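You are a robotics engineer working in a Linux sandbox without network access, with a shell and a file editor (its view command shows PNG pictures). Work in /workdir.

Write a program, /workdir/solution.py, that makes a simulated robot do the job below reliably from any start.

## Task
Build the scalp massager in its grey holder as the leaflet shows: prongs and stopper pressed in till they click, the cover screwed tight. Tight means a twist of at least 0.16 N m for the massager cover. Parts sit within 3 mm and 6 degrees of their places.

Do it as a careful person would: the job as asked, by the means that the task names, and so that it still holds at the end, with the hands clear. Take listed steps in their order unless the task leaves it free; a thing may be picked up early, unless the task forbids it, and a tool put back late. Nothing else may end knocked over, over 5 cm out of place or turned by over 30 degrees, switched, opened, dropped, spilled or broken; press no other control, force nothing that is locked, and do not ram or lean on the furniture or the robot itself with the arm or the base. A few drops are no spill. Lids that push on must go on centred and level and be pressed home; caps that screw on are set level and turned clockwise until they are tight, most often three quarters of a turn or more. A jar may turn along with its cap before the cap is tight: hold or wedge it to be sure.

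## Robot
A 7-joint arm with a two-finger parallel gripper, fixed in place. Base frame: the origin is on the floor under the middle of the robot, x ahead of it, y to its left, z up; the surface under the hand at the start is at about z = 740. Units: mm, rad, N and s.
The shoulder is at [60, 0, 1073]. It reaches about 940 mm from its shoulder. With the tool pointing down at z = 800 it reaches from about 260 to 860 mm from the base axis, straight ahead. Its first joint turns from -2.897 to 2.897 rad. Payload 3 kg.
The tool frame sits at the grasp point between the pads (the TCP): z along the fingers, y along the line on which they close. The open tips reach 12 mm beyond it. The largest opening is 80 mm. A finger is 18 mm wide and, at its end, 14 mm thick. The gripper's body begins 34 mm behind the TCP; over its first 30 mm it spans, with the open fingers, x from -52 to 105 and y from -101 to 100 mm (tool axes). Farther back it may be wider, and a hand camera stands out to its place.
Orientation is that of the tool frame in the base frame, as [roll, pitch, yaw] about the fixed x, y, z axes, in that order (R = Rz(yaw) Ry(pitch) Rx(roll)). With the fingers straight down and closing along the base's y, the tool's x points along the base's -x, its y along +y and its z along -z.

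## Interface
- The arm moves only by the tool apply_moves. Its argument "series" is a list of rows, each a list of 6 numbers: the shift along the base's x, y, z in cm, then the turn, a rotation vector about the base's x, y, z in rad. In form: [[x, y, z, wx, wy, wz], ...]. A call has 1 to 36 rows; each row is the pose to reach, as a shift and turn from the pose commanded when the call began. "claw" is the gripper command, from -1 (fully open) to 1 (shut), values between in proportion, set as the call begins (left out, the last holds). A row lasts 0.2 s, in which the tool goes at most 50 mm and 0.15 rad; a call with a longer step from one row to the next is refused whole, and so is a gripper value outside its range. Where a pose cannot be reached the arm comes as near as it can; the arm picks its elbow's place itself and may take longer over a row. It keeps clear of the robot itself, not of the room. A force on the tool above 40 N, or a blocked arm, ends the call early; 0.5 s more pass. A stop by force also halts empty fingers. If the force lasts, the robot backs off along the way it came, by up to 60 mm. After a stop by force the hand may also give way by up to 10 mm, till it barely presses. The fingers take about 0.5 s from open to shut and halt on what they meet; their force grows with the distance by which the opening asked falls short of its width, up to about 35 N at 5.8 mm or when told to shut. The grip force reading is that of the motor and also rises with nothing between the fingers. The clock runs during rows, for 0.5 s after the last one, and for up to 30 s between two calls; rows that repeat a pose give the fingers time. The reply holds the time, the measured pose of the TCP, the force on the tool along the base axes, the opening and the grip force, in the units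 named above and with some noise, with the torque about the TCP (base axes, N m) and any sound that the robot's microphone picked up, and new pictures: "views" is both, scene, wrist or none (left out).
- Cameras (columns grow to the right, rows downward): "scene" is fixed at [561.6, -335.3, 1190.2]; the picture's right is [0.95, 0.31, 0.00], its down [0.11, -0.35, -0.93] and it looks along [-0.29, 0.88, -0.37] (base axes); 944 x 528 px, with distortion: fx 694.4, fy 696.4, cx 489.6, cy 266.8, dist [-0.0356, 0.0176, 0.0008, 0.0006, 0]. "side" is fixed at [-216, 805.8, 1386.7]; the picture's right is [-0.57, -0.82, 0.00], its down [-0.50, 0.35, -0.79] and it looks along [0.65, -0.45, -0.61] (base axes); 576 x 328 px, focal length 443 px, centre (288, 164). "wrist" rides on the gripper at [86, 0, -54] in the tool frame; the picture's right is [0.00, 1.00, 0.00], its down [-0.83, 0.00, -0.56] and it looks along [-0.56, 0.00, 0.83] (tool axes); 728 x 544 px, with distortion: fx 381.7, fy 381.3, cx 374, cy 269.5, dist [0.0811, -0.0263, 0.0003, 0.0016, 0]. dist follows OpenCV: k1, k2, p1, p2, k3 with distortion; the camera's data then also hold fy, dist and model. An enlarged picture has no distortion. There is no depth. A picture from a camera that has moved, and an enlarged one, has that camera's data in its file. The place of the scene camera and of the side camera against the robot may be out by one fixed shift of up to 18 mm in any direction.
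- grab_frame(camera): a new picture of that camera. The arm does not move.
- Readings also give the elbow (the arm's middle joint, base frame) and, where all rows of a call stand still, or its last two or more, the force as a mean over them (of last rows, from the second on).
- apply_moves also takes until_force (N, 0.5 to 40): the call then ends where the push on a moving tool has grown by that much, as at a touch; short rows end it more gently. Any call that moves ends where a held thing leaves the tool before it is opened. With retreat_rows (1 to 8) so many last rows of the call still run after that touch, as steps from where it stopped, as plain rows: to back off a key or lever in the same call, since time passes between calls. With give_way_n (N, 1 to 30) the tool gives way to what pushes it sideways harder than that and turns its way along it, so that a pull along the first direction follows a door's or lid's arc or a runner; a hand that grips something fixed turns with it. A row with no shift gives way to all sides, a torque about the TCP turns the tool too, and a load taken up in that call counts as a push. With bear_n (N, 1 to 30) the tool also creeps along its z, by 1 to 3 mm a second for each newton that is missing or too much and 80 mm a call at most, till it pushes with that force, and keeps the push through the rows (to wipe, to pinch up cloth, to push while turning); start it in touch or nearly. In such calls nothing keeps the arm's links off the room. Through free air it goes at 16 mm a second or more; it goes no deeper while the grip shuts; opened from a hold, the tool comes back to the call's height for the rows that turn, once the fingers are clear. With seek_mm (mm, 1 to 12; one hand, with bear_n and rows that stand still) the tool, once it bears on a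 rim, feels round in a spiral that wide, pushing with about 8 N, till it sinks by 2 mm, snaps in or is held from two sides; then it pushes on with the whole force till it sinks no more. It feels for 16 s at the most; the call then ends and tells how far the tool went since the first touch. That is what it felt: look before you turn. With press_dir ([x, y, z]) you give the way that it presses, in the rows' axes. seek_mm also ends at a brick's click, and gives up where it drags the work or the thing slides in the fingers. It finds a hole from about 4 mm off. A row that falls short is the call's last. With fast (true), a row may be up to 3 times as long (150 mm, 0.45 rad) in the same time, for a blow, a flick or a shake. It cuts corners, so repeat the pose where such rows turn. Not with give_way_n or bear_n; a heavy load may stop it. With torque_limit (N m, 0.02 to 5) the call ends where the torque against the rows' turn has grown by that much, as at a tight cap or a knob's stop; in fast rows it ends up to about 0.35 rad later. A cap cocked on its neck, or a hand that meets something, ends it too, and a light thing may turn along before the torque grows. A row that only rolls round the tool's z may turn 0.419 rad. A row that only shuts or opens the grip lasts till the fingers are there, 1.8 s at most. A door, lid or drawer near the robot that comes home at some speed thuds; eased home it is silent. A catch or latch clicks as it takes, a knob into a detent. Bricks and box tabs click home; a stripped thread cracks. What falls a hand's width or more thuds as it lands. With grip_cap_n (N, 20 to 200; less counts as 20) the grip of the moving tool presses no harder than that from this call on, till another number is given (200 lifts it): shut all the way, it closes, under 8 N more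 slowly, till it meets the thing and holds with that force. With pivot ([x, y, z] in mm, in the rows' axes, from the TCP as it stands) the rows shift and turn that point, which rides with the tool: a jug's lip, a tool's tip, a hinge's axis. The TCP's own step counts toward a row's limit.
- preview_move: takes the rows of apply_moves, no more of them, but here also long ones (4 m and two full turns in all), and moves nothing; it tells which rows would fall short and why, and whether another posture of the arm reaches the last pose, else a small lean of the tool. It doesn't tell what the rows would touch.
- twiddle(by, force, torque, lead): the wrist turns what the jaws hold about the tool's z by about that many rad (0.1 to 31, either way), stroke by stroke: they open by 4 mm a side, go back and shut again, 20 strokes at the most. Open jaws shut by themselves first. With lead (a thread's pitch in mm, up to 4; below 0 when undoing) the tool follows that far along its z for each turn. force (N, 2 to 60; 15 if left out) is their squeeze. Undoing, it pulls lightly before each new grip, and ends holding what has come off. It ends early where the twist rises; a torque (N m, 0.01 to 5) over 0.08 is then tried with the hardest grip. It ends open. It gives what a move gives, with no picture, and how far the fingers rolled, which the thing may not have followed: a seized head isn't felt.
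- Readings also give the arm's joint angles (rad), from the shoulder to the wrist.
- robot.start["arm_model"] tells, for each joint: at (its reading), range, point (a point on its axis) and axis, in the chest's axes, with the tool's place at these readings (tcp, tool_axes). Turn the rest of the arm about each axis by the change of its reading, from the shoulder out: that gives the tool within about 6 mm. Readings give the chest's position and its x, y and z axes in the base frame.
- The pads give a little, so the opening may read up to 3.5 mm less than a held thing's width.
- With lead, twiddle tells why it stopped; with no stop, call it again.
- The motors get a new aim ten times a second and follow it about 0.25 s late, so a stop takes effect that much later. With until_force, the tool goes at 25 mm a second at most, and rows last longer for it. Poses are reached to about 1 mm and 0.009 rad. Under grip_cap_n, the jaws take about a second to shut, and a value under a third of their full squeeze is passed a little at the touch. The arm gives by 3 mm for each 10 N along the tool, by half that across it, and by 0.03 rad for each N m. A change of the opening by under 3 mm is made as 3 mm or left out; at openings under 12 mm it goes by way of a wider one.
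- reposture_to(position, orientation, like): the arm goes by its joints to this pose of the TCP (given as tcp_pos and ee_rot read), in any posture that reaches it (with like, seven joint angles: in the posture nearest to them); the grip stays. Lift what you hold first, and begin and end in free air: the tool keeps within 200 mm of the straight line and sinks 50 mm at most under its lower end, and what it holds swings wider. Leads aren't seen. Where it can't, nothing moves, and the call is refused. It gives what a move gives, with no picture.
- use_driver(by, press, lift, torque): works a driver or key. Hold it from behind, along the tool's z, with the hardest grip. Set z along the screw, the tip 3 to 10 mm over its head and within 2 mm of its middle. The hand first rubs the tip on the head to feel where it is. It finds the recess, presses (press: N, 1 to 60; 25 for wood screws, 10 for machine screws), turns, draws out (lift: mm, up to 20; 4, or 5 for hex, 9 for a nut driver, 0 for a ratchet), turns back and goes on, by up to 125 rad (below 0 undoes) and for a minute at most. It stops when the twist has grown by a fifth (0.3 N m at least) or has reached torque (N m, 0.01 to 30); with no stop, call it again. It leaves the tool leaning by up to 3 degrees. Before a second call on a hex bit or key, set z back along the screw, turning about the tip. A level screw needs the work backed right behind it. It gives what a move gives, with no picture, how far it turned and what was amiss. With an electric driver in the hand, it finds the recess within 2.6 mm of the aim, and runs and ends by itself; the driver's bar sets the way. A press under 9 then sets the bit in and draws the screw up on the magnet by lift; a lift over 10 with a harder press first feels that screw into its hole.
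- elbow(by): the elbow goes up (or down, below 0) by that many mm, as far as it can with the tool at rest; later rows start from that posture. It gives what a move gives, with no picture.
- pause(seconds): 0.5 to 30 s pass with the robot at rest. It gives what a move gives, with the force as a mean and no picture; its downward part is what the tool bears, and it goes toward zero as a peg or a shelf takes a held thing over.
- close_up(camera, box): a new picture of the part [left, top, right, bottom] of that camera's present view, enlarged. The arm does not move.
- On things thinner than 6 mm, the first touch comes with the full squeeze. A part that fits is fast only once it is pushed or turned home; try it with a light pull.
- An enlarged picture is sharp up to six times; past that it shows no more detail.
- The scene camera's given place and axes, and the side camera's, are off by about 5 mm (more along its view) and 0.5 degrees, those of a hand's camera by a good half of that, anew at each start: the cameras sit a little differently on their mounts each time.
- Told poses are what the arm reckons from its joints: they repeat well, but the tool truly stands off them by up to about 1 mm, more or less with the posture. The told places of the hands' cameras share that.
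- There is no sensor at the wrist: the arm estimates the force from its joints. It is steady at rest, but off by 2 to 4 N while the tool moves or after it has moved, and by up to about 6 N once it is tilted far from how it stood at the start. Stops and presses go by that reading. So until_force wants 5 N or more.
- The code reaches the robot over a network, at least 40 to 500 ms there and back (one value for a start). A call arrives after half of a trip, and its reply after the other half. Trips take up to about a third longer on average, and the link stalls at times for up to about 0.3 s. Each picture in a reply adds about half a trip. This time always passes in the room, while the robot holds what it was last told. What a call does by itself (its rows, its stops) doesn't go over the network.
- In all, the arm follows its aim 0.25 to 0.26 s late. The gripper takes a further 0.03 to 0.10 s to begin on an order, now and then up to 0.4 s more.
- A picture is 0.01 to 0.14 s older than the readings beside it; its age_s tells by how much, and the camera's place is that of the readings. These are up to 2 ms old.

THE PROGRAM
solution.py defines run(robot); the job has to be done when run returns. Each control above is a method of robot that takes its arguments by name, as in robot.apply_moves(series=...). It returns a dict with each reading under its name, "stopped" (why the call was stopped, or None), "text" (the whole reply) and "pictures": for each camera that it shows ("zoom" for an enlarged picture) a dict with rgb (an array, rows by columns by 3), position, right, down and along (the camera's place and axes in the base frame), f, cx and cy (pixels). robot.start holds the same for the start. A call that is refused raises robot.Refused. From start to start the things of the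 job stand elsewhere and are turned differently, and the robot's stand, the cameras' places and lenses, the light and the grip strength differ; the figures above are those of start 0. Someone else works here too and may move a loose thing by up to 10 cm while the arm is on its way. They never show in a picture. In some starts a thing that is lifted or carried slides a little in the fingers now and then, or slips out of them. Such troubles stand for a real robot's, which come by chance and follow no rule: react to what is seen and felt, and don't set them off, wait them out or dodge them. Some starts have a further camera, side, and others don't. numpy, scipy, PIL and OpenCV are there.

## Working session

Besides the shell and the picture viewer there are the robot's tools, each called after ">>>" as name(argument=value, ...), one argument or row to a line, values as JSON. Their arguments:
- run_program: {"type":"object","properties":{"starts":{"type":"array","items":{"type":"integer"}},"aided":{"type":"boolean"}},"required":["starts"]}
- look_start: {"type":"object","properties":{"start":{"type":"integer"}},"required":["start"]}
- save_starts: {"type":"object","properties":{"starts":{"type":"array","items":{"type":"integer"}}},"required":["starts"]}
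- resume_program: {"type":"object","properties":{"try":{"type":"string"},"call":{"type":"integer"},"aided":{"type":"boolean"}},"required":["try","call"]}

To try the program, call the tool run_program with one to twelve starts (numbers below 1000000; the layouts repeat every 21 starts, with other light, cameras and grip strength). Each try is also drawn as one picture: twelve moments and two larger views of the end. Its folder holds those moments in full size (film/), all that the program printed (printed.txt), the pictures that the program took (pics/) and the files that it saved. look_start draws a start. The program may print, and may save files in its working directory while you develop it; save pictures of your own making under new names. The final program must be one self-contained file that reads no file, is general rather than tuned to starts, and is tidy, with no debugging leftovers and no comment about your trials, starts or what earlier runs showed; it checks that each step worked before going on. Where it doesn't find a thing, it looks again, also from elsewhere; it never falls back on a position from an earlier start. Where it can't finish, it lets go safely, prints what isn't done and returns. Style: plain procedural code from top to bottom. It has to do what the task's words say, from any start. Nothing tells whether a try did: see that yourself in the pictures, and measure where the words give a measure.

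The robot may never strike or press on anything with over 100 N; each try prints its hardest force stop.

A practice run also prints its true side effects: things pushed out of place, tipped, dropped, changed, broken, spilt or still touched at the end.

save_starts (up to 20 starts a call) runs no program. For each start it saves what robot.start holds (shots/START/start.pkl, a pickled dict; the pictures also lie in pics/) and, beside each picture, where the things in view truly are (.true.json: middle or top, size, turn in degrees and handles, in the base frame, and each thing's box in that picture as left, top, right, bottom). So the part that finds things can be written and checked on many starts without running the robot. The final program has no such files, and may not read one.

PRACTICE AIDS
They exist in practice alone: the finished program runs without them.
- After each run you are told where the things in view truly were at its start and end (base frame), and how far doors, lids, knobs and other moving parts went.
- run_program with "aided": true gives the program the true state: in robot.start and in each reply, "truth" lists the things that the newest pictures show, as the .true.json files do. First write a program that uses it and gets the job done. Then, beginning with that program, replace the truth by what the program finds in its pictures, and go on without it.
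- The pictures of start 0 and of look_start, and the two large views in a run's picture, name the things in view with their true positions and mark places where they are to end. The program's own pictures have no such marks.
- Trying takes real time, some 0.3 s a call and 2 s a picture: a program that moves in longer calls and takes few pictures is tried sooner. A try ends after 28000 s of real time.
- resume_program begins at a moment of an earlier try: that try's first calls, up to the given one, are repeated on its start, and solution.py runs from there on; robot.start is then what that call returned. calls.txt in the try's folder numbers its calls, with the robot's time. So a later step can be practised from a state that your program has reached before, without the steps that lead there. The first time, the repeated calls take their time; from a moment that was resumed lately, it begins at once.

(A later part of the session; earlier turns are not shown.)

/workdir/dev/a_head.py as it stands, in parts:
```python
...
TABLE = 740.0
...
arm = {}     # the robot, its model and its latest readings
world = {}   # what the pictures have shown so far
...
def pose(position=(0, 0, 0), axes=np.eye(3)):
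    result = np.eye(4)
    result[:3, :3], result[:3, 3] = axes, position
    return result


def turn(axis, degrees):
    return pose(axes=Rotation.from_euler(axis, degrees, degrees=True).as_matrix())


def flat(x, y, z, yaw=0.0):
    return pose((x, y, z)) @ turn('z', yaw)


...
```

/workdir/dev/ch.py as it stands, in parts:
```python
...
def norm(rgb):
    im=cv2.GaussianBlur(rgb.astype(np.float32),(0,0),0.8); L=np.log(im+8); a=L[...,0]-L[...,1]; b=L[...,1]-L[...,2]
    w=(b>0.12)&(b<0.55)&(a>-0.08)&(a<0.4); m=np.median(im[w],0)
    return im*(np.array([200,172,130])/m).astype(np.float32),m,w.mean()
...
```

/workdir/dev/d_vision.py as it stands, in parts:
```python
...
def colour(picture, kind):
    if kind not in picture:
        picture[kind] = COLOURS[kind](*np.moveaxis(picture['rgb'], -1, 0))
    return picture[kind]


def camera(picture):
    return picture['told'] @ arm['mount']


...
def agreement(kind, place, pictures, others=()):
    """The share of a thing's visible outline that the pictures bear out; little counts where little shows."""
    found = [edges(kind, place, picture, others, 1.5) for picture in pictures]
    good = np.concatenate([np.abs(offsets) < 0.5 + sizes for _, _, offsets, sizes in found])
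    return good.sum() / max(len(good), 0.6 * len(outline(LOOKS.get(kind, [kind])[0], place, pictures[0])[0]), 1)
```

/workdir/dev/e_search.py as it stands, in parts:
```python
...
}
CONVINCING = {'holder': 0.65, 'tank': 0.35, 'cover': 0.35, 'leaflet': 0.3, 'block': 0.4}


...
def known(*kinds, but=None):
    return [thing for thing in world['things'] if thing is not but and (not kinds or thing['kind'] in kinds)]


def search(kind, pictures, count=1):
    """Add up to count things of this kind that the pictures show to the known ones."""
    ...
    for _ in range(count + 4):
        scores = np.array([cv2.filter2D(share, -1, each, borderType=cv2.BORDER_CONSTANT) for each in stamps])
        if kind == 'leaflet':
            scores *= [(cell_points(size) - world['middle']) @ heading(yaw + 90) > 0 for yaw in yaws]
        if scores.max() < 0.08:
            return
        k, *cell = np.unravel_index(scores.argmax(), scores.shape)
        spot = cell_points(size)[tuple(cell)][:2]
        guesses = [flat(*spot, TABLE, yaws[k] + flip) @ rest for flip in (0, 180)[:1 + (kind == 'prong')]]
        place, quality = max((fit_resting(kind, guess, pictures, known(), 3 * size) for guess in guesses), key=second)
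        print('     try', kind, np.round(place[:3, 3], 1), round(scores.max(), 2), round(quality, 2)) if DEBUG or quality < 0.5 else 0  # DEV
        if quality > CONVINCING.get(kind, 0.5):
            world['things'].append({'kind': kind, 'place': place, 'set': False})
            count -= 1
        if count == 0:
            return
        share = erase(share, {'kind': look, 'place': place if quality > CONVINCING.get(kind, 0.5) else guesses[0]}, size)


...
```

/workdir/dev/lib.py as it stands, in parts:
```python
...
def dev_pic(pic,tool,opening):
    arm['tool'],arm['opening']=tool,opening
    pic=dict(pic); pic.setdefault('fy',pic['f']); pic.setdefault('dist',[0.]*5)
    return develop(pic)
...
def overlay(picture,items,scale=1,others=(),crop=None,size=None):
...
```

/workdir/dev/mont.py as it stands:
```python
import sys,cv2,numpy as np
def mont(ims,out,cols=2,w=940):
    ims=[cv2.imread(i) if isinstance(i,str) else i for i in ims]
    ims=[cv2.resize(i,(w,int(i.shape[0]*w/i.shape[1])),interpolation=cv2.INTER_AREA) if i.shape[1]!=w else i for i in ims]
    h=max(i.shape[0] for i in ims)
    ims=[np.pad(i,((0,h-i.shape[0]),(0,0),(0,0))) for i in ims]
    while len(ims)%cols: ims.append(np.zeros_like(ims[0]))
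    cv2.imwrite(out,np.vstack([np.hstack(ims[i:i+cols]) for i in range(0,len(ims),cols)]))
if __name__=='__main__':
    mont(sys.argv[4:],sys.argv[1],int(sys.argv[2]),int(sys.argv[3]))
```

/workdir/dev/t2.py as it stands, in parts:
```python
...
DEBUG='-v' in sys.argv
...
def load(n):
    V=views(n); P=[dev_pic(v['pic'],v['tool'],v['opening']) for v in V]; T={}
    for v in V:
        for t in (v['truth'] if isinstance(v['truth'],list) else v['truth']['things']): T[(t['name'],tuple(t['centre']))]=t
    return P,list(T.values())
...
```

```bash
cd /workdir; cat dev/f_room.py dev/g_motion.py dev/h_survey.py dev/z_log.py dev/z_survey.py
```

```text
# ---------------------------------------------------------------- keeping clear of things

MARGINS = np.array([0.8, 2, 3.5, 5, 8, 12, 18])
TALLEST = 1010.0   # nothing on the table stands higher than the leaflet


def build_roofs(but=()):
    """Height maps of everything except these things, grown by each of the margins."""
    heights = world['clutter'].copy()
    for thing in known():
        if not any(thing is other for other in but):
            points = apply(thing['place'], skin(thing['kind']))
            np.maximum.at(heights, cells(points, 1), points[:, 2].astype(np.float32))
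    roofs, grown = [], 0
    for margin in MARGINS:
        heights = cv2.dilate(heights, round_kernel(round(margin) - grown))
        grown = round(margin)
        roofs.append(heights + np.float32(margin))
    world['roofs'] = np.dstack(roofs)


def margins_kept(points):
    """For each of a stack of point sets, how many of the margins all its points keep."""
    if 'roofs' not in world:
        return (points[..., 2].min(-1)[:, None] > TALLEST + MARGINS).sum(1)
    return (points[..., 2:] > world['roofs'][cells(points, 1)]).all(1).sum(1)


@cache
def hand_skin(opening):
    """Points on the fingers, including the room that they close through, and on the rest of the hand."""
    return box_skin(fingers(opening), 3.0), box_skin(HAND_BODY, 9.0)


def hand_room(tools, opening, load=None):
    """A grade for the room round the hand and its load at each tool pose: 0 collides, 5 is ample."""
    tips, body = hand_skin(round(opening))
    if load is not None:
        tips = np.r_[tips, apply(load['hold'], skin(load['kind'])[::23])]
    grades = []
    for some in np.array_split(tools, len(tools) // 100 + 1):
        bulk = apply(some, body)
        over_table = (bulk[..., 2].min(1)[:, None] > TABLE + MARGINS).sum(1)
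        grades.append(np.minimum(margins_kept(apply(some, tips)), np.minimum(margins_kept(bulk), over_table) - 2))
    return np.clip(np.concatenate(grades), 0, 5)


BALL = unit(np.array([p for p in itertools.product((-2, -1, 0, 1, 2), repeat=3) if max(np.abs(p)) == 2], float))


def arm_clear(joints):
    """Whether forearm and wrist, taken as a row of balls, keep off the table and the things on it."""
    points, axes, tools = forward(joints)
    elbow, wrist = points[:, 3], points[:, 4]
    balls = [(apply(tools, (0, 0, -190)), 52), (wrist + 50 * axes[:, 5], 52), (wrist - 50 * axes[:, 5], 52)]
    balls += [(wrist + share * (elbow - wrist), 55 + 30 * share) for share in (0, 0.2, 0.4, 0.6, 0.8, 1)]
    surface = np.concatenate([middle[:, None] + radius * BALL for middle, radius in balls], 1)
    return (margins_kept(surface) >= 6) & (surface[..., 2].min(1) > TABLE + 10)


def postures(route):
    """Postures at the first of these tool poses from which the arm can follow them all, the nearest first."""
    joints, good = solve(route[-1], seed_postures(route[-1]), 40, relax=True)
    for target in route[::-1]:
        joints = joints[good]
        if len(joints) == 0:
            return joints
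        joints, good = solve(target, joints, 6)
        good &= (joint_room(joints) > 0.08) & (np.abs(joints[:, 2]) < 1.6) & arm_clear(joints)
    return np.array(sorted(joints[good], key=effort))


def effort(joints):
    """What a posture costs: the way there, and nearness to the joints' ends."""
    way = np.abs(joints - arm['joints']) @ (1, 1, 1, 1, 0.7, 0.7, 0.35)
    return way + abs(joints[2]) + 0.5 * abs(joints[4]) + 8 * max(0, 0.35 - joint_room(joints))


def choose(options, load=None, least=1):
    """The best of the options that is clear and within reach, with its posture; or None.

    An option holds a cost, the fingers' opening, and a route: tool poses joined by straight moves.
    """
    options = [option for option in options if all(map(within_reach, option['route']))]
    for opening in {option['opening'] for option in options}:
        some = [option for option in options if option['opening'] == opening]
        for option, grade in zip(some, hand_room(np.array([option['route'][-1] for option in some]), opening, load)):
            option['grade'] = grade
    best = None
    for option in sorted((option for option in options if option['grade'] >= least), key=price):
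        if best and price(option) >= price(best) + best['effort']:
            break
        steps = waypoints(option['route'], 6)
        option['grade'] = hand_room(steps, option['opening'], load).min()
        found = postures(waypoints(option['route'], 45)) if option['grade'] >= least else []
        if len(found):
            option['joints'], option['effort'] = found[0], 0.4 * effort(found[0])
            if not best or price(option) + option['effort'] < price(best) + best['effort']:
                best = option
    return best


def price(option):
    return option['cost'] + (9, 6, 3.5, 2, 1, 0)[option['grade']]


def within_reach(tool):
    return np.linalg.norm(apply(tool, (0, 0, -207)) - arm['points'][0]) < 795


def waypoints(route, spacing):
    found = [route[0][None]]
    for start, end in zip(route, route[1:]):
        distance, angle = apart(start, end)
        count = int(max(distance, 120 * angle) / spacing) + 1
        found.append(between(start, end, np.arange(1, count + 1) / count))
    return np.concatenate(found)


def lifted(joints, height):
    """A posture like this one with the hand at least so high, drawn in where the arm is far out."""
    tool = forward(joints[None])[2][0]
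    target = raised(tool, max(0, height - tool[2, 3]))
    inward = -heading(bearing(tool[:3, 3] - arm['points'][0]))
    for pull in (0, 30, 70, 120):
        found, good = solve(pose(pull * inward) @ target, joints[None], 20)
        if good[0] and joint_room(found[0]) > 0.05:
            return found[0]
    return joints


def joint_path(goal, load):
    """Postures on a clear way to the goal, as low as the things in between allow."""
    ends = np.array([arm['joints'], goal])
    wanted = min(4, hand_room(forward(ends)[2], arm['opening'], load).min())
    for height in (0, 830, 870, 910, 960, 1020, 1090):
        path = np.array([ends[0], lifted(ends[0], height), lifted(goal, height), goal])
        counts = [int(np.abs(b - a).max() / 0.03) + 2 for a, b in zip(path, path[1:])]
        steps = np.concatenate([np.linspace(a, b, count) for a, b, count in zip(path, path[1:], counts)])
        tools = forward(steps)[2]
        if hand_room(tools, arm['opening'], load).min() >= wanted and arm_clear(steps[6:]).all():
            return path
    raise Trouble('there is no clear way for the arm')


# ---------------------------------------------------------------- moving

def note(reply):
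    arm['tool'] = pose(reply['tcp_pos'], Rotation.from_euler('xyz', reply['ee_rot']).as_matrix())
    arm['joints'], arm['opening'] = np.array(reply['joint angles']), reply['opening']
    arm['sounds'] += [line for line in reply['text'].splitlines() if line.startswith('heard')]
    return reply


def stay(rows=1, **options):
    return note(arm['robot'].apply_moves(series=[[0.0] * 6] * rows, **options))


def look():
    return develop(stay(views='wrist')['pictures']['wrist'])


def set_opening(width):
    stay(2, claw=float(np.clip(1 - width / 40, -1, 1)))


def glide(target, stride=25.0, **options):
    """Move in a straight line, by stride mm a row. Tells whether a force ended the move."""
    steps = waypoints([arm['tool'], target], min(stride, 17))[1:] if apart(arm['tool'], target)[1] > 0.1 else \
        waypoints([arm['tool'], target], stride)[1:]
    for batch in np.array_split(steps, len(steps) // 36 + 1):
        shifts = (batch[:, :3, 3] - arm['tool'][:3, 3]) / 10
        turns = Rotation.from_matrix(batch[:, :3, :3] @ arm['tool'][:3, :3].T).as_rotvec()
        if note(arm['robot'].apply_moves(series=np.c_[shifts, turns].tolist(), **options))['stopped']:
            return True
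    return False


def settle(target, stride=25.0):
    """Move through free air to a pose, and correct what is left."""
    for _ in range(3):
        if glide(target, stride):
            raise Trouble('the hand met something')
        distance, angle = apart(arm['tool'], target)
        if distance < 0.4 and angle < 0.006:
            return
    if distance > 2.0 or angle > 0.03:
        raise Trouble('the hand did not get to its place')


def travel(goal, load=None):
    """Go by the joints to a posture, in short stretches along a clear way."""
    path = joint_path(goal, load)
    for start, end in zip(path, path[1:]):
        count = int(np.ceil((np.abs(end - start) / (0.6, 0.6, 0.6, 0.6, 1.2, 1.2, 2.0)).max() - 0.01))
        for joints in np.linspace(start, end, count + 1)[1:]:
            tool = forward(joints[None])[2][0]
            angles = Rotation.from_matrix(tool[:3, :3]).as_euler('xyz')
            reply = arm['robot'].reposture_to(position=tool[:3, 3].tolist(), orientation=angles.tolist(),
                                              like=joints.tolist())
            if note(reply)['stopped']:
                raise Trouble('the arm met something on its way')


def rise(height):
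    """Lift the hand straight up to a height, drawing it in where the arm is far out."""
    if arm['tool'][2, 3] < height - 2:
        glide(forward(lifted(arm['joints'], height)[None])[2][0], 35)


def view_from_above(point, height):
    """A picture of a point on the table, from as nearly overhead as the arm can get."""
    outward = bearing(point - arm['points'][0])
    options = []
    for yaw, slant in itertools.product(range(-180, 180, 30), (0, 12, 24, 36)):
        eye = [*point[:2], TABLE] + height * (UP - np.tan(np.radians(slant)) * heading(outward))
        aim = Rotation.from_rotvec(-slant * heading(outward + 90), degrees=True).as_matrix()
        tool = pose(eye, aim) @ hand_down((0, 0, 0), outward + yaw, 34) @ pose(-CAMERA_IN_TOOL)
        options.append({'cost': slant / 5, 'opening': round(arm['opening']), 'route': [tool]})
    best = choose(options, least=4)
    if best is None:
        raise Trouble('no place to look from')
    travel(best['joints'])
    return look()


# ---------------------------------------------------------------- the survey

WANTED = {'cover': 1, 'tank': 1, 'plate': 1, 'stopper': 1, 'prong': 5}


def find_holder():
    """Sweep the camera to both sides of where the hand starts, till the holder shows."""
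    facing = bearing(arm['tool'][:3, 3] - arm['points'][0])
    for radius, side in itertools.product((680, 540), (0, -28, 28, -56, 56, -84, 84)):
        world['middle'] = arm['points'][0] + radius * heading(facing + side)
        try:
            search('holder', [view_from_above(world['middle'], 430)])
        except Trouble:
            continue
        if known('holder'):
            world['middle'] = known('holder')[0]['place'][:3, 3].copy()
            return
    raise Trouble('the holder is not to be seen')


def turn_over_holder(height, rolls):
    """Pictures of the holder between which only the last joint turns."""
    out = world['middle'] - arm['points'][0]
    spot = world['middle'] - heading(bearing(out)) * max(0, np.hypot(*out[:2]) - 720)
    found = postures([hand_down((*spot[:2], height), bearing(out) + 180)])
    if len(found) == 0:
        raise Trouble('the holder is out of reach')
    pictures = []
    for roll in sorted(rolls, key=lambda roll: abs(roll - arm['joints'][6])):
        travel(np.r_[found[0][:6], roll])
        pictures.append(look())
    return pictures


def calibrate(groups):
    """Find how the wrist camera truly sits, from groups of pictures of the holder.

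    The arm's own error is the same within a group, so the holder may shift a little between groups.
    """
    holder = known('holder')[0]
    spread = np.r_[[2.0] * 3, [0.3] * 3, 20, 20, 0, 0, 0, 20, [0.6, 0.6, 0.4] * len(groups)]
    done = np.r_[arm['mount'][:3, 3], Rotation.from_matrix(arm['mount'][:3, :3]).as_rotvec(degrees=True),
                 np.zeros(len(spread) - 6)]
    start = holder['place']
    for reach in (10, 7, 4, 2.5, 1.5, 1.2):
        matches = []
        for k, group in enumerate(groups):
            shift = slice(12 + 3 * k, 15 + 3 * k)
            place = pose(done[shift]) @ holder['place']
            for picture in group:
                points, out, offsets, sizes = edges('holder', place, picture, known(but=holder), reach)
                rows = np.zeros((len(points), len(spread)))
                rows[:, :6], rows[:, 6:12] = -leverage(points, out, camera(picture)), leverage(points, out, place)
                rows[:, shift] = out
                matches.append((rows, offsets, sizes))
        done = done + robust_step(matches, spread, done, reach, 40 * len(matches))
        arm['mount'], holder['place'] = nudge(done[:6]), start @ nudge(done[6:12])
    holder['place'] = pose(done[-3:] * (1, 1, 0)) @ holder['place']
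    print('mount', done.round(2)) # DEV


def find_notches(pictures):
    """Turn the holder's pose so that x runs through the notches, where the lip's dark inner edge is missing."""
    holder = known('holder')[0]
    section = [(r, y, SEAT + 1.5) for r in np.arange(39, 46, 0.5) for y in (-5, 0, 5)]
    roughness = []
    for quarter in range(4):
        points = apply(holder['place'] @ turn('z', 90 * quarter), section)
        shades = np.log([sample(picture['rgb'][..., 1], pixels(picture, points)) + 5 for picture in pictures])
        roughness.append(np.nansum(shades.std(1)))
    print('notch', np.round(roughness, 2)) # DEV
    if roughness[0] + roughness[2] > roughness[1] + roughness[3]:
        holder['place'] = holder['place'] @ turn('z', 90)


def find_parts(pictures):
    """Search the pictures for whatever is still missing. Tells whether all is found."""
    if not known('block'):
        search('block', pictures)
        for block in known('block'):
            ends = [block['place'] @ turn('z', yaw) for yaw in (0, 180)]
            block['place'] = max(ends, key=lambda end: fit('stopper', end @ STOPPER_ON_BLOCK, pictures, [1] * 3 + [0] * 3)[1])
    for kind, count in WANTED.items():
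        if len(known(kind)) < count:
            search(kind, pictures, count - len(known(kind)))
    return bool(known('block')) and all(len(known(kind)) == count for kind, count in WANTED.items())


def map_clutter():
    """Whatever covers the wood and is none of the known things counts as a tall obstacle."""
    covered = world['table'] * (1 - world['wood'])
    for thing in known():
        covered = erase(covered, thing, 2, 20)
    covered = cv2.morphologyEx(covered, cv2.MORPH_OPEN, round_kernel(9))
    height = TABLE + 85 if known('leaflet') else TALLEST
    world['clutter'] = (covered.repeat(2, 0).repeat(2, 1)[:-1, :-1] * height).astype(np.float32)


def overhead_spots():
    """Places to look down from: first four that cover the work area, then more in between."""
    rings = [(215, 45), (190, 0), (330, 22), (330, 67), (90, 45)]
    return [apply(known('holder')[0]['place'], radius * heading(first + 90 * k)) for radius, first in rings for k in range(4)]


def survey():
    rise(1070)
    find_holder()
    high = turn_over_holder(1050, (-2.3, 0.8))
    calibrate([high])
    spots = overhead_spots()
    pictures = [view_from_above(spot, 420) for spot in spots[:4]]
    map_table(pictures + high)
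    search('leaflet', pictures + high)
    world['area'] = cv2.dilate(world['table'], round_kernel(15))
    for leaflet in known('leaflet'):
        world['area'] *= apply(inv(flat(*leaflet['place'][:3, 3], bearing(leaflet['place'][:3, 0]))), cell_points(2))[..., 1] < 0
    while not find_parts(pictures + high):
        if len(pictures) == len(spots):
            raise Trouble('not all parts are to be seen')
        pictures.append(view_from_above(spots[len(pictures)], 420))
    map_clutter()
    build_roofs()
    low = turn_over_holder(885, (-2.9, -0.8, 1.3))
    calibrate([high, low])
    find_notches(low)


# ---- development only
import pickle, time, traceback
DEBUG = False
LOG = []
_look = look
def look():
    p = _look()
    LOG.append(dict(tool=arm['tool'], opening=arm['opening'], joints=arm['joints'], mount=arm['mount'].copy(), by=[f.name for f in traceback.extract_stack()[-4:-1]],
                    things=[dict(t) for t in world['things']]))
    return p
def save_log():
    pickle.dump(dict(log=LOG, world={k: v for k, v in world.items() if k != 'roofs'}, arm={k: v for k, v in arm.items() if k != 'robot'}), open('state.pkl', 'wb'))
def run(robot):
    arm.update(robot=robot, sounds=[], mount=np.eye(4), gain=1.0)
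    world['things'] = []
    learn_arm(robot.start); note(robot.start)
    t=time.process_time()
    try: survey()
    finally: save_log()
    print('cpu',round(time.process_time()-t,1),len(LOG),'pics')
```

```bash
cd /workdir; cat dev/lib.py dev/t2.py dev/x0.py; ls runs | tail -30; ls runs/016_start1 runs/016_start1/pics | head -50; cat runs/016_start1/printed.txt | head -40
```

```text
import glob,pickle,sys,time,warnings
sys.path.insert(0,'/workdir/dev')
from mont import mont
for f in sorted(glob.glob('/workdir/dev/[a-w]_*.py')): exec(compile(open(f).read(),f,'exec'))
arm['mount']=np.eye(4); DEBUG=False
def views(n): return [v for v in pickle.load(open(sorted(glob.glob(f'/workdir/runs/*_start{n}/survey.pkl'))[-1],'rb'))['views'] if v]
def dev_pic(pic,tool,opening):
    arm['tool'],arm['opening']=tool,opening
    pic=dict(pic); pic.setdefault('fy',pic['f']); pic.setdefault('dist',[0.]*5)
    return develop(pic)
def logpics(r):
    return [dev_pic(l['pic'],pose(l['p'],l['R']),l['opening']) for l in pickle.load(open(glob.glob(f'/workdir/runs/{r:03d}_*')[0]+'/log.pkl','rb'))]
def overlay(picture,items,scale=1,others=(),crop=None,size=None):
    im=np.clip(picture['rgb'][...,::-1],0,255).astype(np.uint8); o=np.zeros(2)
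    if crop is not None:
        k,p=items[0]; u=pixels(picture,apply(p,skin(k)[::7])); lo,hi=u.min(0),u.max(0); c=(lo+hi)/2; h=(hi-lo).max()/2*crop
        scale=(size or 480)/(2*h); o=c-h
    s=(size or 480,)*2 if crop is not None else (int(im.shape[1]*scale),int(im.shape[0]*scale))
    im=cv2.warpAffine(im,np.array([[scale,0,-o[0]*scale],[0,scale,-o[1]*scale]]),s,flags=cv2.INTER_CUBIC)
    for k,p in items:
        P,out,off,sz=edges(k,p,picture,[t for t in others if t['place'] is not p],1.5)
        for u,d,z in zip((pixels(picture,P)-o)*scale,off,sz):
            cv2.circle(im,(int(u[0]*16),int(u[1]*16)),16,(0,0,255) if np.isnan(d) else (0,200,0) if abs(d)<.5+z else (255,0,0),-1,cv2.LINE_AA,4)
    return im
exec(open('/workdir/dev/lib.py').read())
DEBUG='-v' in sys.argv
NAMES={'prong plate':('plate',7.5),'oil tank':('tank',36),'roller prong':('prong',-8.15),'massager cover':('cover',34),'filler stopper':('stopper',3)}
def load(n):
    V=views(n); P=[dev_pic(v['pic'],v['tool'],v['opening']) for v in V]; T={}
    for v in V:
        for t in (v['truth'] if isinstance(v['truth'],list) else v['truth']['things']): T[(t['name'],tuple(t['centre']))]=t
    return P,list(T.values())
if __name__=='__main__':
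  ims=[]
  for n in [int(a) for a in sys.argv[1:] if a!='-v'] or range(20):
    P,T=load(n); t0=time.time(); world.clear(); world['things']=[]; world['middle']=camera(P[0])[:3,3]
    search('holder',P[:1]); first=bool(known())
    if not first: world['middle']=camera(P[1])[:3,3]; search('holder',P[1:2])
    world['middle']=known()[0]['place'][:3,3]; P=P[1:]; map_table(P)
    h=known()[0]; h['place'],q=fit_resting('holder',h['place'],P,[],4)
    for k,c in (('leaflet',1),('block',1),('cover',1),('tank',1),('plate',1),('stopper',1),('prong',5)):
        search(k,P,c)
        if k=='leaflet': world['area']=cv2.dilate(world['table'],round_kernel(15))
        if k=='block' and known('block'):
            b=known('block')[0]; b['place']=max(((p,fit('stopper',p@STOPPER_ON_BLOCK,P,(2,2,1,0,0,0))[1]) for p in (b['place'],b['place']@turn('z',180))),key=second)[0]
    out=[]
    for t in T:
        if t['name'] in NAMES:
            k,z=NAMES[t['name']]; c=[apply(x['place'],[0,0,z])-t['centre'] for x in known(k)]
            e=min(c,key=np.linalg.norm) if c else np.full(3,99)
            if np.linalg.norm(e)>6: out.append((k,t['centre'],e.round(1).tolist()))
    print(n,first,len(known()),round(time.time()-t0,1)," ".join(x["kind"][:2]+str(int(100*agreement(x["kind"],x["place"],P,known(but=x)))) for x in known()),out)
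    pickle.dump(dict(world),open(f'/tmp/w{n}.pkl','wb'))
    ims.append(overlay(P[0],[(x['kind'],x['place']) for x in known()],1.3,known()))
  mont(ims[:4],'/tmp/a.png',2,946)
import numpy as np, pickle
from scipy.spatial.transform import Rotation as Rot
S={}
def note(r):
    S['r']=r; S['p']=np.array(r['tcp_pos'],float); S['R']=Rot.from_euler('xyz',r['ee_rot']).as_matrix(); return r
def go(robot,p,R=None,step=40,turn=0.13,**kw):
    R=S['R'] if R is None else R
    while True:
        d=np.array(p,float)-S['p']; w=Rot.from_matrix(R@S['R'].T).as_rotvec()
        n=int(max(np.linalg.norm(d)/step,np.linalg.norm(w)/turn))+1
        rows=[list(d*(i+1)/n/10)+list(w*(i+1)/n) for i in range(min(n,36))]
        r=note(robot.apply_moves(series=rows,**kw))
        if n<=36 or r['stopped']: break
    if r["stopped"]: print("STOP",r["stopped"][:60])
    return r
def down(yaw,tilt=0):
    """tool x points along azimuth yaw; tilt>0 raises the camera side"""
    return Rot.from_euler('z',yaw,degrees=True).as_matrix()@np.diag([1,-1,-1.])@Rot.from_euler('y',tilt,degrees=True).as_matrix()
LOG=[]
def snap(robot,cam='wrist',box=None,tag=''):
    r=robot.close_up(camera=cam,box=[int(b) for b in box]) if box is not None else robot.grab_frame(camera=cam)
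    p=r['pictures']['zoom' if box is not None else cam]
    LOG.append(dict(tag=tag,pic=p,p=S['p'],R=S['R'],q=S['r']['joint angles'],opening=S['r']['opening']))
    return p
def proj(pic,X):
    d=np.atleast_2d(X)-pic['position']; z=d@pic['along']
    return np.c_[d@pic['right']/z*pic['f']+pic['cx'],d@pic['down']/z*pic['f']+pic['cy']]
def aim(robot,X,dist,yaw,tilt):
    R=down(yaw,tilt); c=np.array(X,float)-dist*(R@np.array([-.56,0,.83]))
    go(robot,c-R@np.array([86,0,-54.]),R)
def save(): pickle.dump(LOG,open('log.pkl','wb'))
def brief(tag):
    r=S['r']; print(tag,'t',r['time_s'],r['tcp_pos'],'F',r['ft_force'],'T',r['ft_torque'],'op',r['opening'],r['gripper_force'],bool(r["stopped"]),"|",[l for l in r['text'].split('\n') if not l.startswith("stop") and l.split(":")[0] not in ("mean force",'time_s','tcp_pos','ee_rot','ft_force','ft_torque','opening','gripper_force','joint angles','elbow','chest position','chest axes') and not l.startswith('joints allow')])
def fine(robot,p,R=None,**kw):
    R=S['R'] if R is None else R
    go(robot,p,R,**kw); go(robot,p,R)
def grip(robot,w,**kw):
    return note(robot.apply_moves(series=[[0]*6]*3,claw=1-w/40,**kw))
def zoom_at(robot,pic,X,half,tag):
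    u=proj(pic,X)[0]; d=(np.array(X)-pic['position'])@pic['along']; h=half/d*pic['f']
    H,W=pic['rgb'].shape[:2]
    return snap(robot,'wrist' if W==728 else 'scene',[max(0,u[0]-h),max(0,u[1]-h),min(W,u[0]+h),min(H,u[1]+h)],tag)
def scene_at(robot,X,half,tag=''):
    if 'sc' not in S: S['sc']=robot.grab_frame(camera='scene')['pictures']['scene']
    return zoom_at(robot,S['sc'],X,half,tag)
UP=np.array([0,0,1.])
def repost(robot,p,R,like):
    return note(robot.reposture_to(position=[float(a) for a in p],orientation=[float(a) for a in Rot.from_matrix(R).as_euler('xyz')],like=like))
def unit(deg): return np.array([np.cos(np.radians(deg)),np.sin(np.radians(deg)),0])
def find_prong(pic):
    cal=np.array([-1.63,-2.21,-0.33,-2.67,2.16,-0.62])
    A=np.array([pic['right'],pic['down'],pic['along']]); C=pic['position']+A.T@cal[:3]; A=Rot.from_rotvec(cal[3:]/1000).as_matrix()@A
    im=pic['rgb'].astype(np.float32); m=((im[...,2]-im[...,1])>2)&(im[...,0]-im[...,1]>25)
    import cv2
    n,lab,st,c=cv2.connectedComponentsWithStats(m.astype(np.uint8)); k=1+st[1:,4].argmax()
    v,u=np.nonzero(lab==k); D=np.c_[(u-pic['cx'])/pic['f'],(v-pic['cy'])/pic['f'],np.ones(len(u))]@A
    X=(C+D*((748.5-C[2])/D[:,2])[:,None])[:,:2]; c=X.mean(0); d=np.linalg.svd(X-c,full_matrices=False)[2][0]; s=(X-c)@d
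    if (s**3).mean()<0: d=-d; s=-s
    return np.r_[c+d*np.percentile(s,.3),749.2],np.degrees(np.arctan2(d[1],d[0]))
007_start7
008_start7
009_start7
010_start7
011_start0
011_start1
012_start0
012_start1
013_start10
013_start2
013_start3
013_start4
013_start5
013_start6
013_start7
013_start8
013_start9
014_start11
014_start12
014_start13
014_start14
014_start15
014_start16
014_start17
014_start18
014_start19
015_start12
015_start18
016_start1
016_start7
runs/016_start1:
calls.txt
film
film.png
pics
printed.txt
solution.py
state.pkl

runs/016_start1/pics:
000_scene.json
000_scene.png
000_side.json
000_side.png
000_wrist.json
000_wrist.png
004_wrist.json
004_wrist.png
007_wrist.json
007_wrist.png
011_wrist.json
011_wrist.png
015_wrist.json
015_wrist.png
022_wrist.json
022_wrist.png
024_wrist.json
024_wrist.png
028_wrist.json
028_wrist.png
032_wrist.json
032_wrist.png
035_wrist.json
035_wrist.png
038_wrist.json
038_wrist.png
042_wrist.json
042_wrist.png
045_wrist.json
045_wrist.png
048_wrist.json
048_wrist.png
052_wrist.json
052_wrist.png
055_wrist.json
055_wrist.png
058_wrist.json
058_wrist.png
062_wrist.json
062_wrist.png
mount [ 0.75 -0.51 -3.1   0.38  0.1   0.04  0.5  -5.65 -0.   -0.    0.    0.23
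  0.   -0.01 -0.09]
     try leaflet [1124.   153.4  740.2] 0.46 0.03
     try leaflet [1001.    57.9  740.3] 0.58 0.42
     try tank [919.5 178.2 740.3] 0.52 0.46
     try prong [800.  -17.3 753.2] 0.4 0.46
     try prong [798.7 -15.5 753.1] 0.12 0.39
     try prong [685.6 479.1 747.1] 0.09 0.17
     try prong [798.9 -16.1 753.5] 0.09 0.37
     try prong [800.  -17.4 753.3] 0.38 0.4
     try prong [799.8 -17.  753.1] 0.12 0.4
     try prong [685.6 479.1 747.1] 0.09 0.17
     try prong [799.9 -17.8 753.6] 0.39 0.41
     try prong [717.3 468.9 747.4] 0.38 0.24
     try prong [692.6 461.7 747.1] 0.19 0.12
     try prong [798.  -15.1 753.5] 0.1 0.37
     try prong [799.7 -17.1 753.2] 0.1 0.38
     try prong [800.1 -17.5 753.6] 0.38 0.43
     try prong [717.3 468.9 747.4] 0.38 0.24
     try prong [692.6 461.7 747.1] 0.19 0.12
     try prong [797.8 -14.7 754. ] 0.11 0.44
     try prong [799.7 -17.2 753.3] 0.4 0.46
     try prong [717.3 468.9 747.4] 0.38 0.24
     try prong [692.6 461.7 747.1] 0.19 0.12
     try prong [797.5 -14.2 753.6] 0.12 0.45
     try prong [799.7 -17.2 753.3] 0.4 0.46
     try prong [717.3 468.9 747.4] 0.38 0.24
     try prong [692.6 461.7 747.1] 0.19 0.12
     try prong [797.5 -14.2 753.6] 0.12 0.45
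     try prong [799.7 -17.2 753.3] 0.4 0.46
     try prong [715.7 469.2 747. ] 0.22 0.16
     try prong [735.9 462.9 747.1] 0.17 0.14
     try prong [703.3 463.  746.7] 0.14 0.14
     try prong [797.5 -14.2 753.6] 0.12 0.45
     try prong [799.7 -17.2 753.3] 0.4 0.46
     try prong [715.7 469.2 747. ] 0.22 0.16
     try prong [735.9 462.9 747.1] 0.17 0.14
     try prong [703.3 463.  746.7] 0.14 0.14
     try prong [797.5 -14.2 753.6] 0.12 0.45
     try prong [799.7 -17.2 753.3] 0.4 0.46
```

View /workdir/start0/pics/000_scene.png

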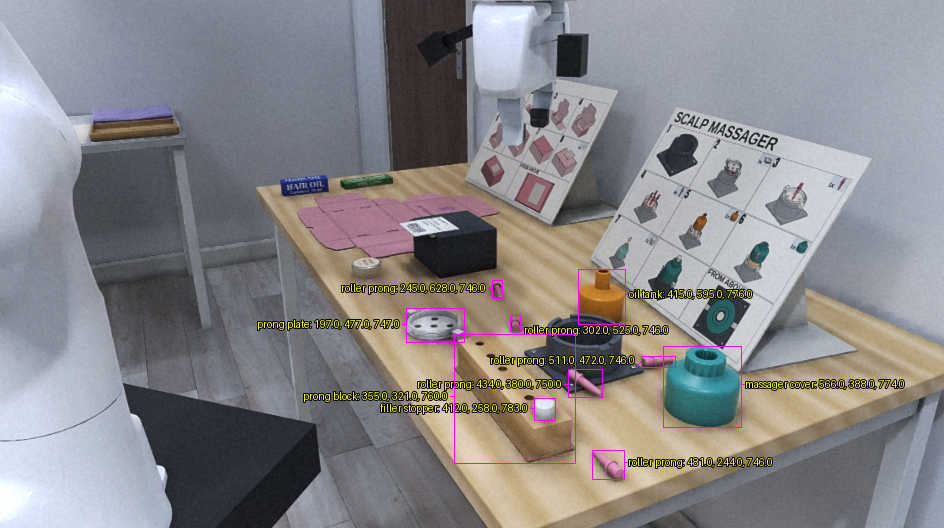

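```bash
cd /workdir; cat runs/016_start1/pics/004_wrist.json; cat >> dev/lib.py <<'E'
import json,os
from PIL import Image
def rundir(r,s=None): return sorted(glob.glob(f'/workdir/runs/{r:03d}_start{"*" if s is None else s}'))[0]
def replay(r,s=None):
    """pictures (developed) and log of a run; loads world and arm as they were at its end"""
    d=rundir(r,s); st=pickle.load(open(d+'/state.pkl','rb')); arm.update(st['arm']); world.clear(); world.update(st['world'])
    files=sorted(glob.glob(d+'/pics/*_wrist.png'),key=lambda f:int(os.path.basename(f).split('_')[0]))
    files=files[len(files)-len(st['log']):]; P=[]
    for f,l in zip(files,st['log']):
        j=json.load(open(f[:-4]+'.json')); j['rgb']=np.array(Image.open(f).convert('RGB')); p=dev_pic(j,l['tool'],l['opening']); p['file']=f; p['log']=l; P.append(p)
    return P
E
cat > /tmp/t.py <<'E'
exec(open('/workdir/dev/lib.py').read())
P=replay(16,1); print(len(P)); print([(t['kind'],t['place'][:3,3].round(1)) for t in known()])
pr=min(known('prong'),key=lambda t:np.linalg.norm(t['place'][:3,3]-world['middle']))
ims=[overlay(p,[('prong',pr['place'])],others=known(),crop=2.0,size=300) for p in P[1:7]+P[-3:]]
for p in P[1:7]+P[-3:]: print(round(agreement('prong',pr['place'],[p],known(but=pr)),2),end=' ')
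mont(ims,'/tmp/a.png',3,300)
E
python3 /tmp/t.py
```

```text
{"position": [703.6, -221.4, 1171.1], "right": [-0.9824, -0.1867, 0.0029], "down": [-0.1867, 0.9824, 0.0031], "along": [-0.0034, 0.0025, -1.0], "f": 381.7, "cx": 374.0, "cy": 269.5, "fy": 381.3, "dist": [0.0811, -0.0263, 0.0003, 0.0016, 0], "model": "radial", "age_s": 0.032}24
[('holder', array([811.4, -30.7, 739.7])), ('leaflet', array([1001. ,   57.9,  740.3])), ('block', array([665.9, -73.9, 740.1])), ('cover', array([ 758.8, -164. ,  739.9])), ('tank', array([919.5, 178.2, 740.3])), ('plate', array([786.5, 187.3, 740.4])), ('stopper', array([ 666.3, -176.7,  779.9])), ('prong', array([622.4, -90.2, 748. ])), ('prong', array([ 889.3, -119. ,  748. ])), ('prong', array([852.4,  39.7, 749.4])), ('prong', array([724.7,  -0.8, 748. ])), ('prong', array([799.4, -17. , 753.6]))]
0.88 0.95 0.2 0.65 0.59 0.1 0.91 0.54 0.96 
```

View /tmp/a.png

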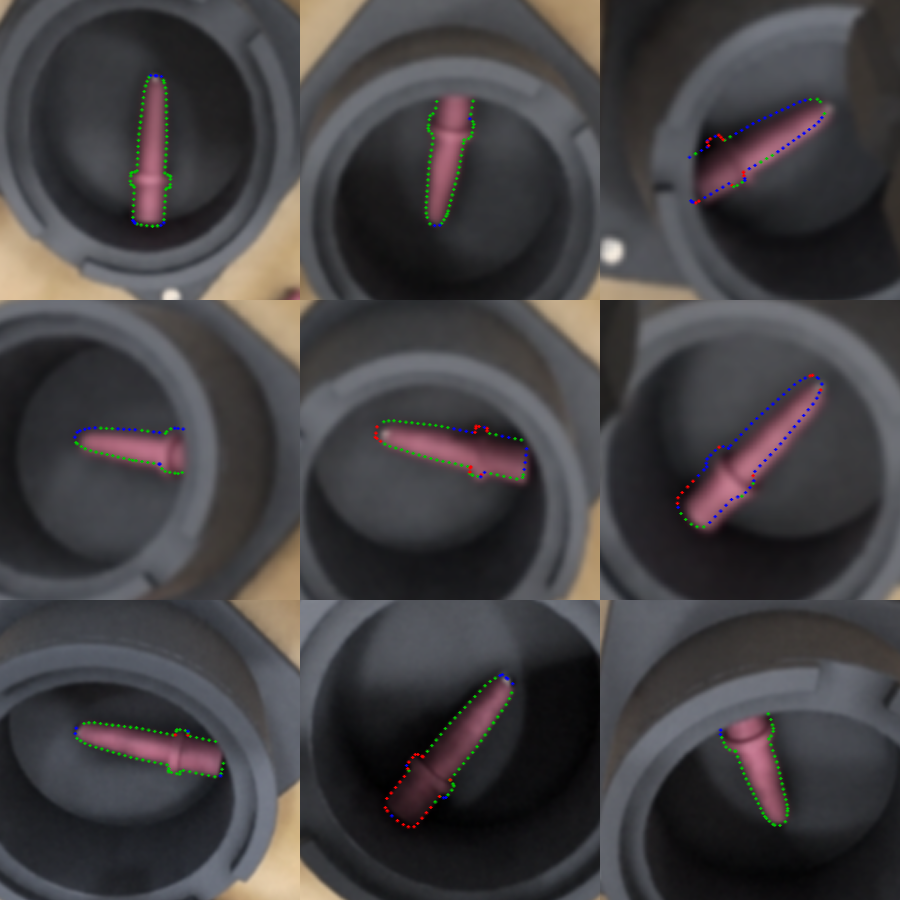

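```bash
cd /workdir; python3 - <<'E'
import re
p='dev/d_vision.py'; s=open(p).read()
s=s.replace("np.abs(offsets) < 0.5 + sizes for","np.abs(offsets) < 0.3 + 2 * sizes for")
open(p,'w').write(s)
p='dev/e_search.py'; s=open(p).read()
s=s.replace("""CONVINCING = {'holder': 0.65, 'tank': 0.35, 'cover': 0.35, 'leaflet': 0.3, 'block': 0.4}
""","""# What the view from above leaves open.
VARIANTS = {'prong': [turn('z', 0), turn('z', 180)], 'leaflet': [pose((x, 0, 0)) for x in (-90, -45, 0, 45, 90)]}
CONVINCING = {'holder': 0.7, 'leaflet': 0.35, 'block': 0.45, 'stopper': 0.55, 'plate': 0.55, 'tank': 0.4, 'cover': 0.4,
              'prong': 0.6}
""")
s=s.replace("""        guesses = [flat(*spot, TABLE, yaws[k] + flip) @ rest for flip in (0, 180)[:1 + (kind == 'prong')]]
""","""        guesses = [flat(*spot, TABLE, yaws[k]) @ variant @ rest for variant in VARIANTS.get(kind, [np.eye(4)])]
""")
s=s.replace("CONVINCING.get(kind, 0.5)","CONVINCING[kind]").replace("if DEBUG or quality < 0.5 else","if DEBUG or quality < CONVINCING[kind] else")
open(p,'w').write(s)
E
(python3 dev/t2.py 0 1 2 3 4 5 6 7 8 9 > /tmp/o1.txt 2>&1 &  python3 dev/t2.py 10 11 12 13 14 15 16 17 18 19 > /tmp/o2.txt 2>&1; wait); cat /tmp/o1.txt /tmp/o2.txt
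```

```text
0 True 12 8.7 ho90 le82 bl83 co74 ta66 pl87 st82 pr95 pr91 pr98 pr98 pr96 []
1 True 12 9.3 ho96 le86 bl97 co67 ta76 pl86 st68 pr98 pr94 pr95 pr98 pr96 []
2 True 12 9.8 ho87 le88 bl84 co59 ta73 pl80 st61 pr96 pr84 pr100 pr94 pr99 []
3 True 12 9.8 ho98 le85 bl99 co78 ta66 pl87 st74 pr94 pr94 pr89 pr95 pr95 []
     try leaflet [171.3 976.6 740. ] 0.5 0.16
     try leaflet [379.9 985.8 740.1] 0.53 0.07
     try prong [196.9 934.4 747. ] 0.6 0.32
4 True 12 17.5 ho99 le88 bl97 co77 ta80 pl90 st71 pr90 pr99 pr90 pr97 pr91 []
     try leaflet [637.5 278.4 740.1] 0.46 0.15
     try prong [507.8 346.1 747.3] 0.43 0.58
     try prong [805.5 163.  747. ] 0.19 0.21
     try prong [504.  340.  747.1] 0.14 0.5
     try prong [849.5 286.6 747. ] 0.12 0.08
     try prong [815.5 377.5 746.8] 0.12 0.24
5 True 11 15.3 ho48 le51 bl79 co54 ta58 pl67 st63 pr87 pr61 pr68 pr60 [('prong', [599.0, 344.0, 746.0], [1.0, -6.1, 0.0]), ('prong', [512.0, 360.0, 752.0], [88.0, -22.1, -6.0]), ('prong', [516.0, 265.0, 746.0], [0.7, -7.9, 0.8]), ('cover', [421.0, 213.0, 774.0], [-0.2, -6.6, -0.1]), ('stopper', [284.0, 425.0, 783.0], [-3.8, -5.0, 0.3])]
     try holder [931.8 -28.  739.9] 0.54 0.15
     try holder [859.3  46.7 740. ] 0.54 0.2
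     try holder [693.  437.3 740. ] 0.47 0.23
     try holder [714.3 -93.4 740. ] 0.41 0.15
     try holder [584.6 328.2 740. ] 0.34 0.14
6 False 12 9.8 ho94 le84 bl100 co60 ta84 pl90 st62 pr98 pr95 pr94 pr97 pr95 []
     try holder [382.9 506.9 740.2] 0.85 0.65
     try holder [-23.3 506.  740. ] 0.6 0.5
     try holder [186.7 897.5 740. ] 0.5 0.34
     try holder [-121.6  493.2  739.9] 0.44 0.05
     try holder [547.9 700.3 740. ] 0.26 0.12
     try leaflet [268.8 776.7 740. ] 0.46 0.04
7 False 12 13.1 ho83 le67 bl80 co66 ta71 pl76 st67 pr92 pr93 pr61 pr91 pr78 []
8 True 12 9.3 ho95 le89 bl98 co71 ta71 pl86 st89 pr100 pr98 pr100 pr99 pr99 []
     try holder [ 762.4 -278.5  740. ] 0.6 0.3
     try holder [ 587.8 -702.7  740. ] 0.53 0.03
     try holder [ 507.2 -175.2  740. ] 0.42 0.09
     try holder [ 641.2 -279.4  740. ] 0.34 0.14
     try holder [ 505.9 -281.9  740. ] 0.31 0.06
9 False 12 9.7 ho94 le80 bl80 co72 ta73 pl80 st75 pr90 pr94 pr89 pr95 pr89 []
     try holder [200.9 869.  740. ] 0.47 0.35
     try holder [-270.7  868.7  740. ] 0.43 0.01
     try holder [-296.5  473.7  740. ] 0.32 0.01
     try holder [-168.3  827.7  740. ] 0.26 0.04
     try holder [-291.1  653.8  740. ] 0.24 0.02
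     try stopper [452.9 350.1 779.9] 0.68 0.54
     try stopper [ 62.3 724.7 780. ] 0.45 0.5
     try stopper [378.5 308.  780. ] 0.44 0.15
     try stopper [128.  856.5 780. ] 0.43 0.38
     try stopper [498.5 957.3 780. ] 0.43 0.37
     try prong [194.3 603.7 746.7] 0.56 0.57
10 False 11 11.8 ho64 le80 bl49 co50 ta54 pl65 pr75 pr90 pr84 pr82 pr62 [('prong', [187.0, 600.0, 746.0], [169.3, 32.6, -0.6]), ('stopper', [453.0, 346.0, 783.0], [99, 99, 99])]
     try prong [612.2 471.6 746.9] 0.65 0.41
11 True 12 10.7 ho95 le76 bl99 co80 ta78 pl79 st78 pr98 pr98 pr98 pr90 pr99 []
     try holder [172.3 537.9 740. ] 0.38 0.16
     try holder [544.8 509.5 739.8] 0.34 0.27
     try holder [517.5 740.5 740. ] 0.22 0.09
     try holder [ 44.9 901.2 740. ] 0.17 0.01
     try holder [315.3 828.8 740. ] 0.12 0.34
     try leaflet [412.7 775.7 739.9] 0.46 0.09
     try plate [174.  967.1 740. ] 0.64 0.16
12 False 12 15.2 ho95 le83 bl86 co71 ta69 pl76 st76 pr96 pr97 pr98 pr97 pr99 []
13 True 12 10.6 ho97 le78 bl93 co79 ta75 pl87 st59 pr100 pr96 pr85 pr99 pr99 []
     try holder [530.  546.7 739.8] 0.77 0.64
     try holder [850.4 137.1 740. ] 0.5 0.26
     try holder [738.3  66.6 740.1] 0.32 0.1
     try holder [641.6 -23.8 740. ] 0.3 0.07
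     try holder [644.3 761.8 740.1] 0.19 0.13
14 False 12 11.6 ho77 le79 bl60 co60 ta56 pl75 st57 pr90 pr69 pr87 pr92 pr89 [('plate', [269.0, 626.0, 747.0], [7.4, -0.7, 0.3]), ('tank', [549.0, 690.0, 776.0], [5.6, -4.5, -0.2])]
     try holder [655.1 293.9 739.9] 0.84 0.51
     try holder [532.1 232.9 740. ] 0.44 0.2
     try holder [872.4 144.6 740. ] 0.25 0.2
     try holder [726.4  34.  740. ] 0.17 0.08
     try holder [656.8 292.6 740. ] 0.83 0.53
     try holder [777.5  47.5 740. ] 0.41 0.07
     try holder [872.6 156.4 740. ] 0.26 0.13
     try holder [529.3 206.4 740. ] 0.16 0.25
Traceback (most recent call last):
  File "/workdir/dev/t2.py", line 15, in <module>
    world['middle']=known()[0]['place'][:3,3]; P=P[1:]; map_table(P)
                    ~~~~~~~^^^
IndexError: list index out of range
```

```bash
cd /workdir; cat > /tmp/t.py <<'E'
__name__='x'
exec(open('/workdir/dev/t2.py').read())
ims=[]
for n,xy in ((15,(655,294)),(14,(530,546)),(7,(383,507))):
    P,T=load(n); world.clear(); world['things']=[]; world['middle']=camera(P[0])[:3,3]
    CONVINCING['holder']=0.45
    search('holder',P[:1]); h=known()[0]['place']
    ims.append(overlay(P[0],[('holder',h)],crop=1.4,size=400)); 
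    ims.append(cv2.cvtColor(overlay(dict(P[0],rgb=np.dstack([np.clip(128+4*colour(P[0],'holder'),0,255)]*3)),[('holder',h)],crop=1.4,size=400),cv2.COLOR_BGR2RGB))
    print(n,arm['gain'],camera(P[0])[:3,3])
mont(ims[::2]+ims[1::2],'/tmp/a.png',3,400)
E
python3 /tmp/t.py
```

```text
15 [1.0128474  0.9724095  0.91900223] [ 574.9  379.4 1160. ]
14 [1.1151139 1.1028273 1.0671599] [ 593.2  355.1 1160.9]
7 [1.3174335 1.33466   1.3369994] [ 227.2  617.6 1160.6]
```

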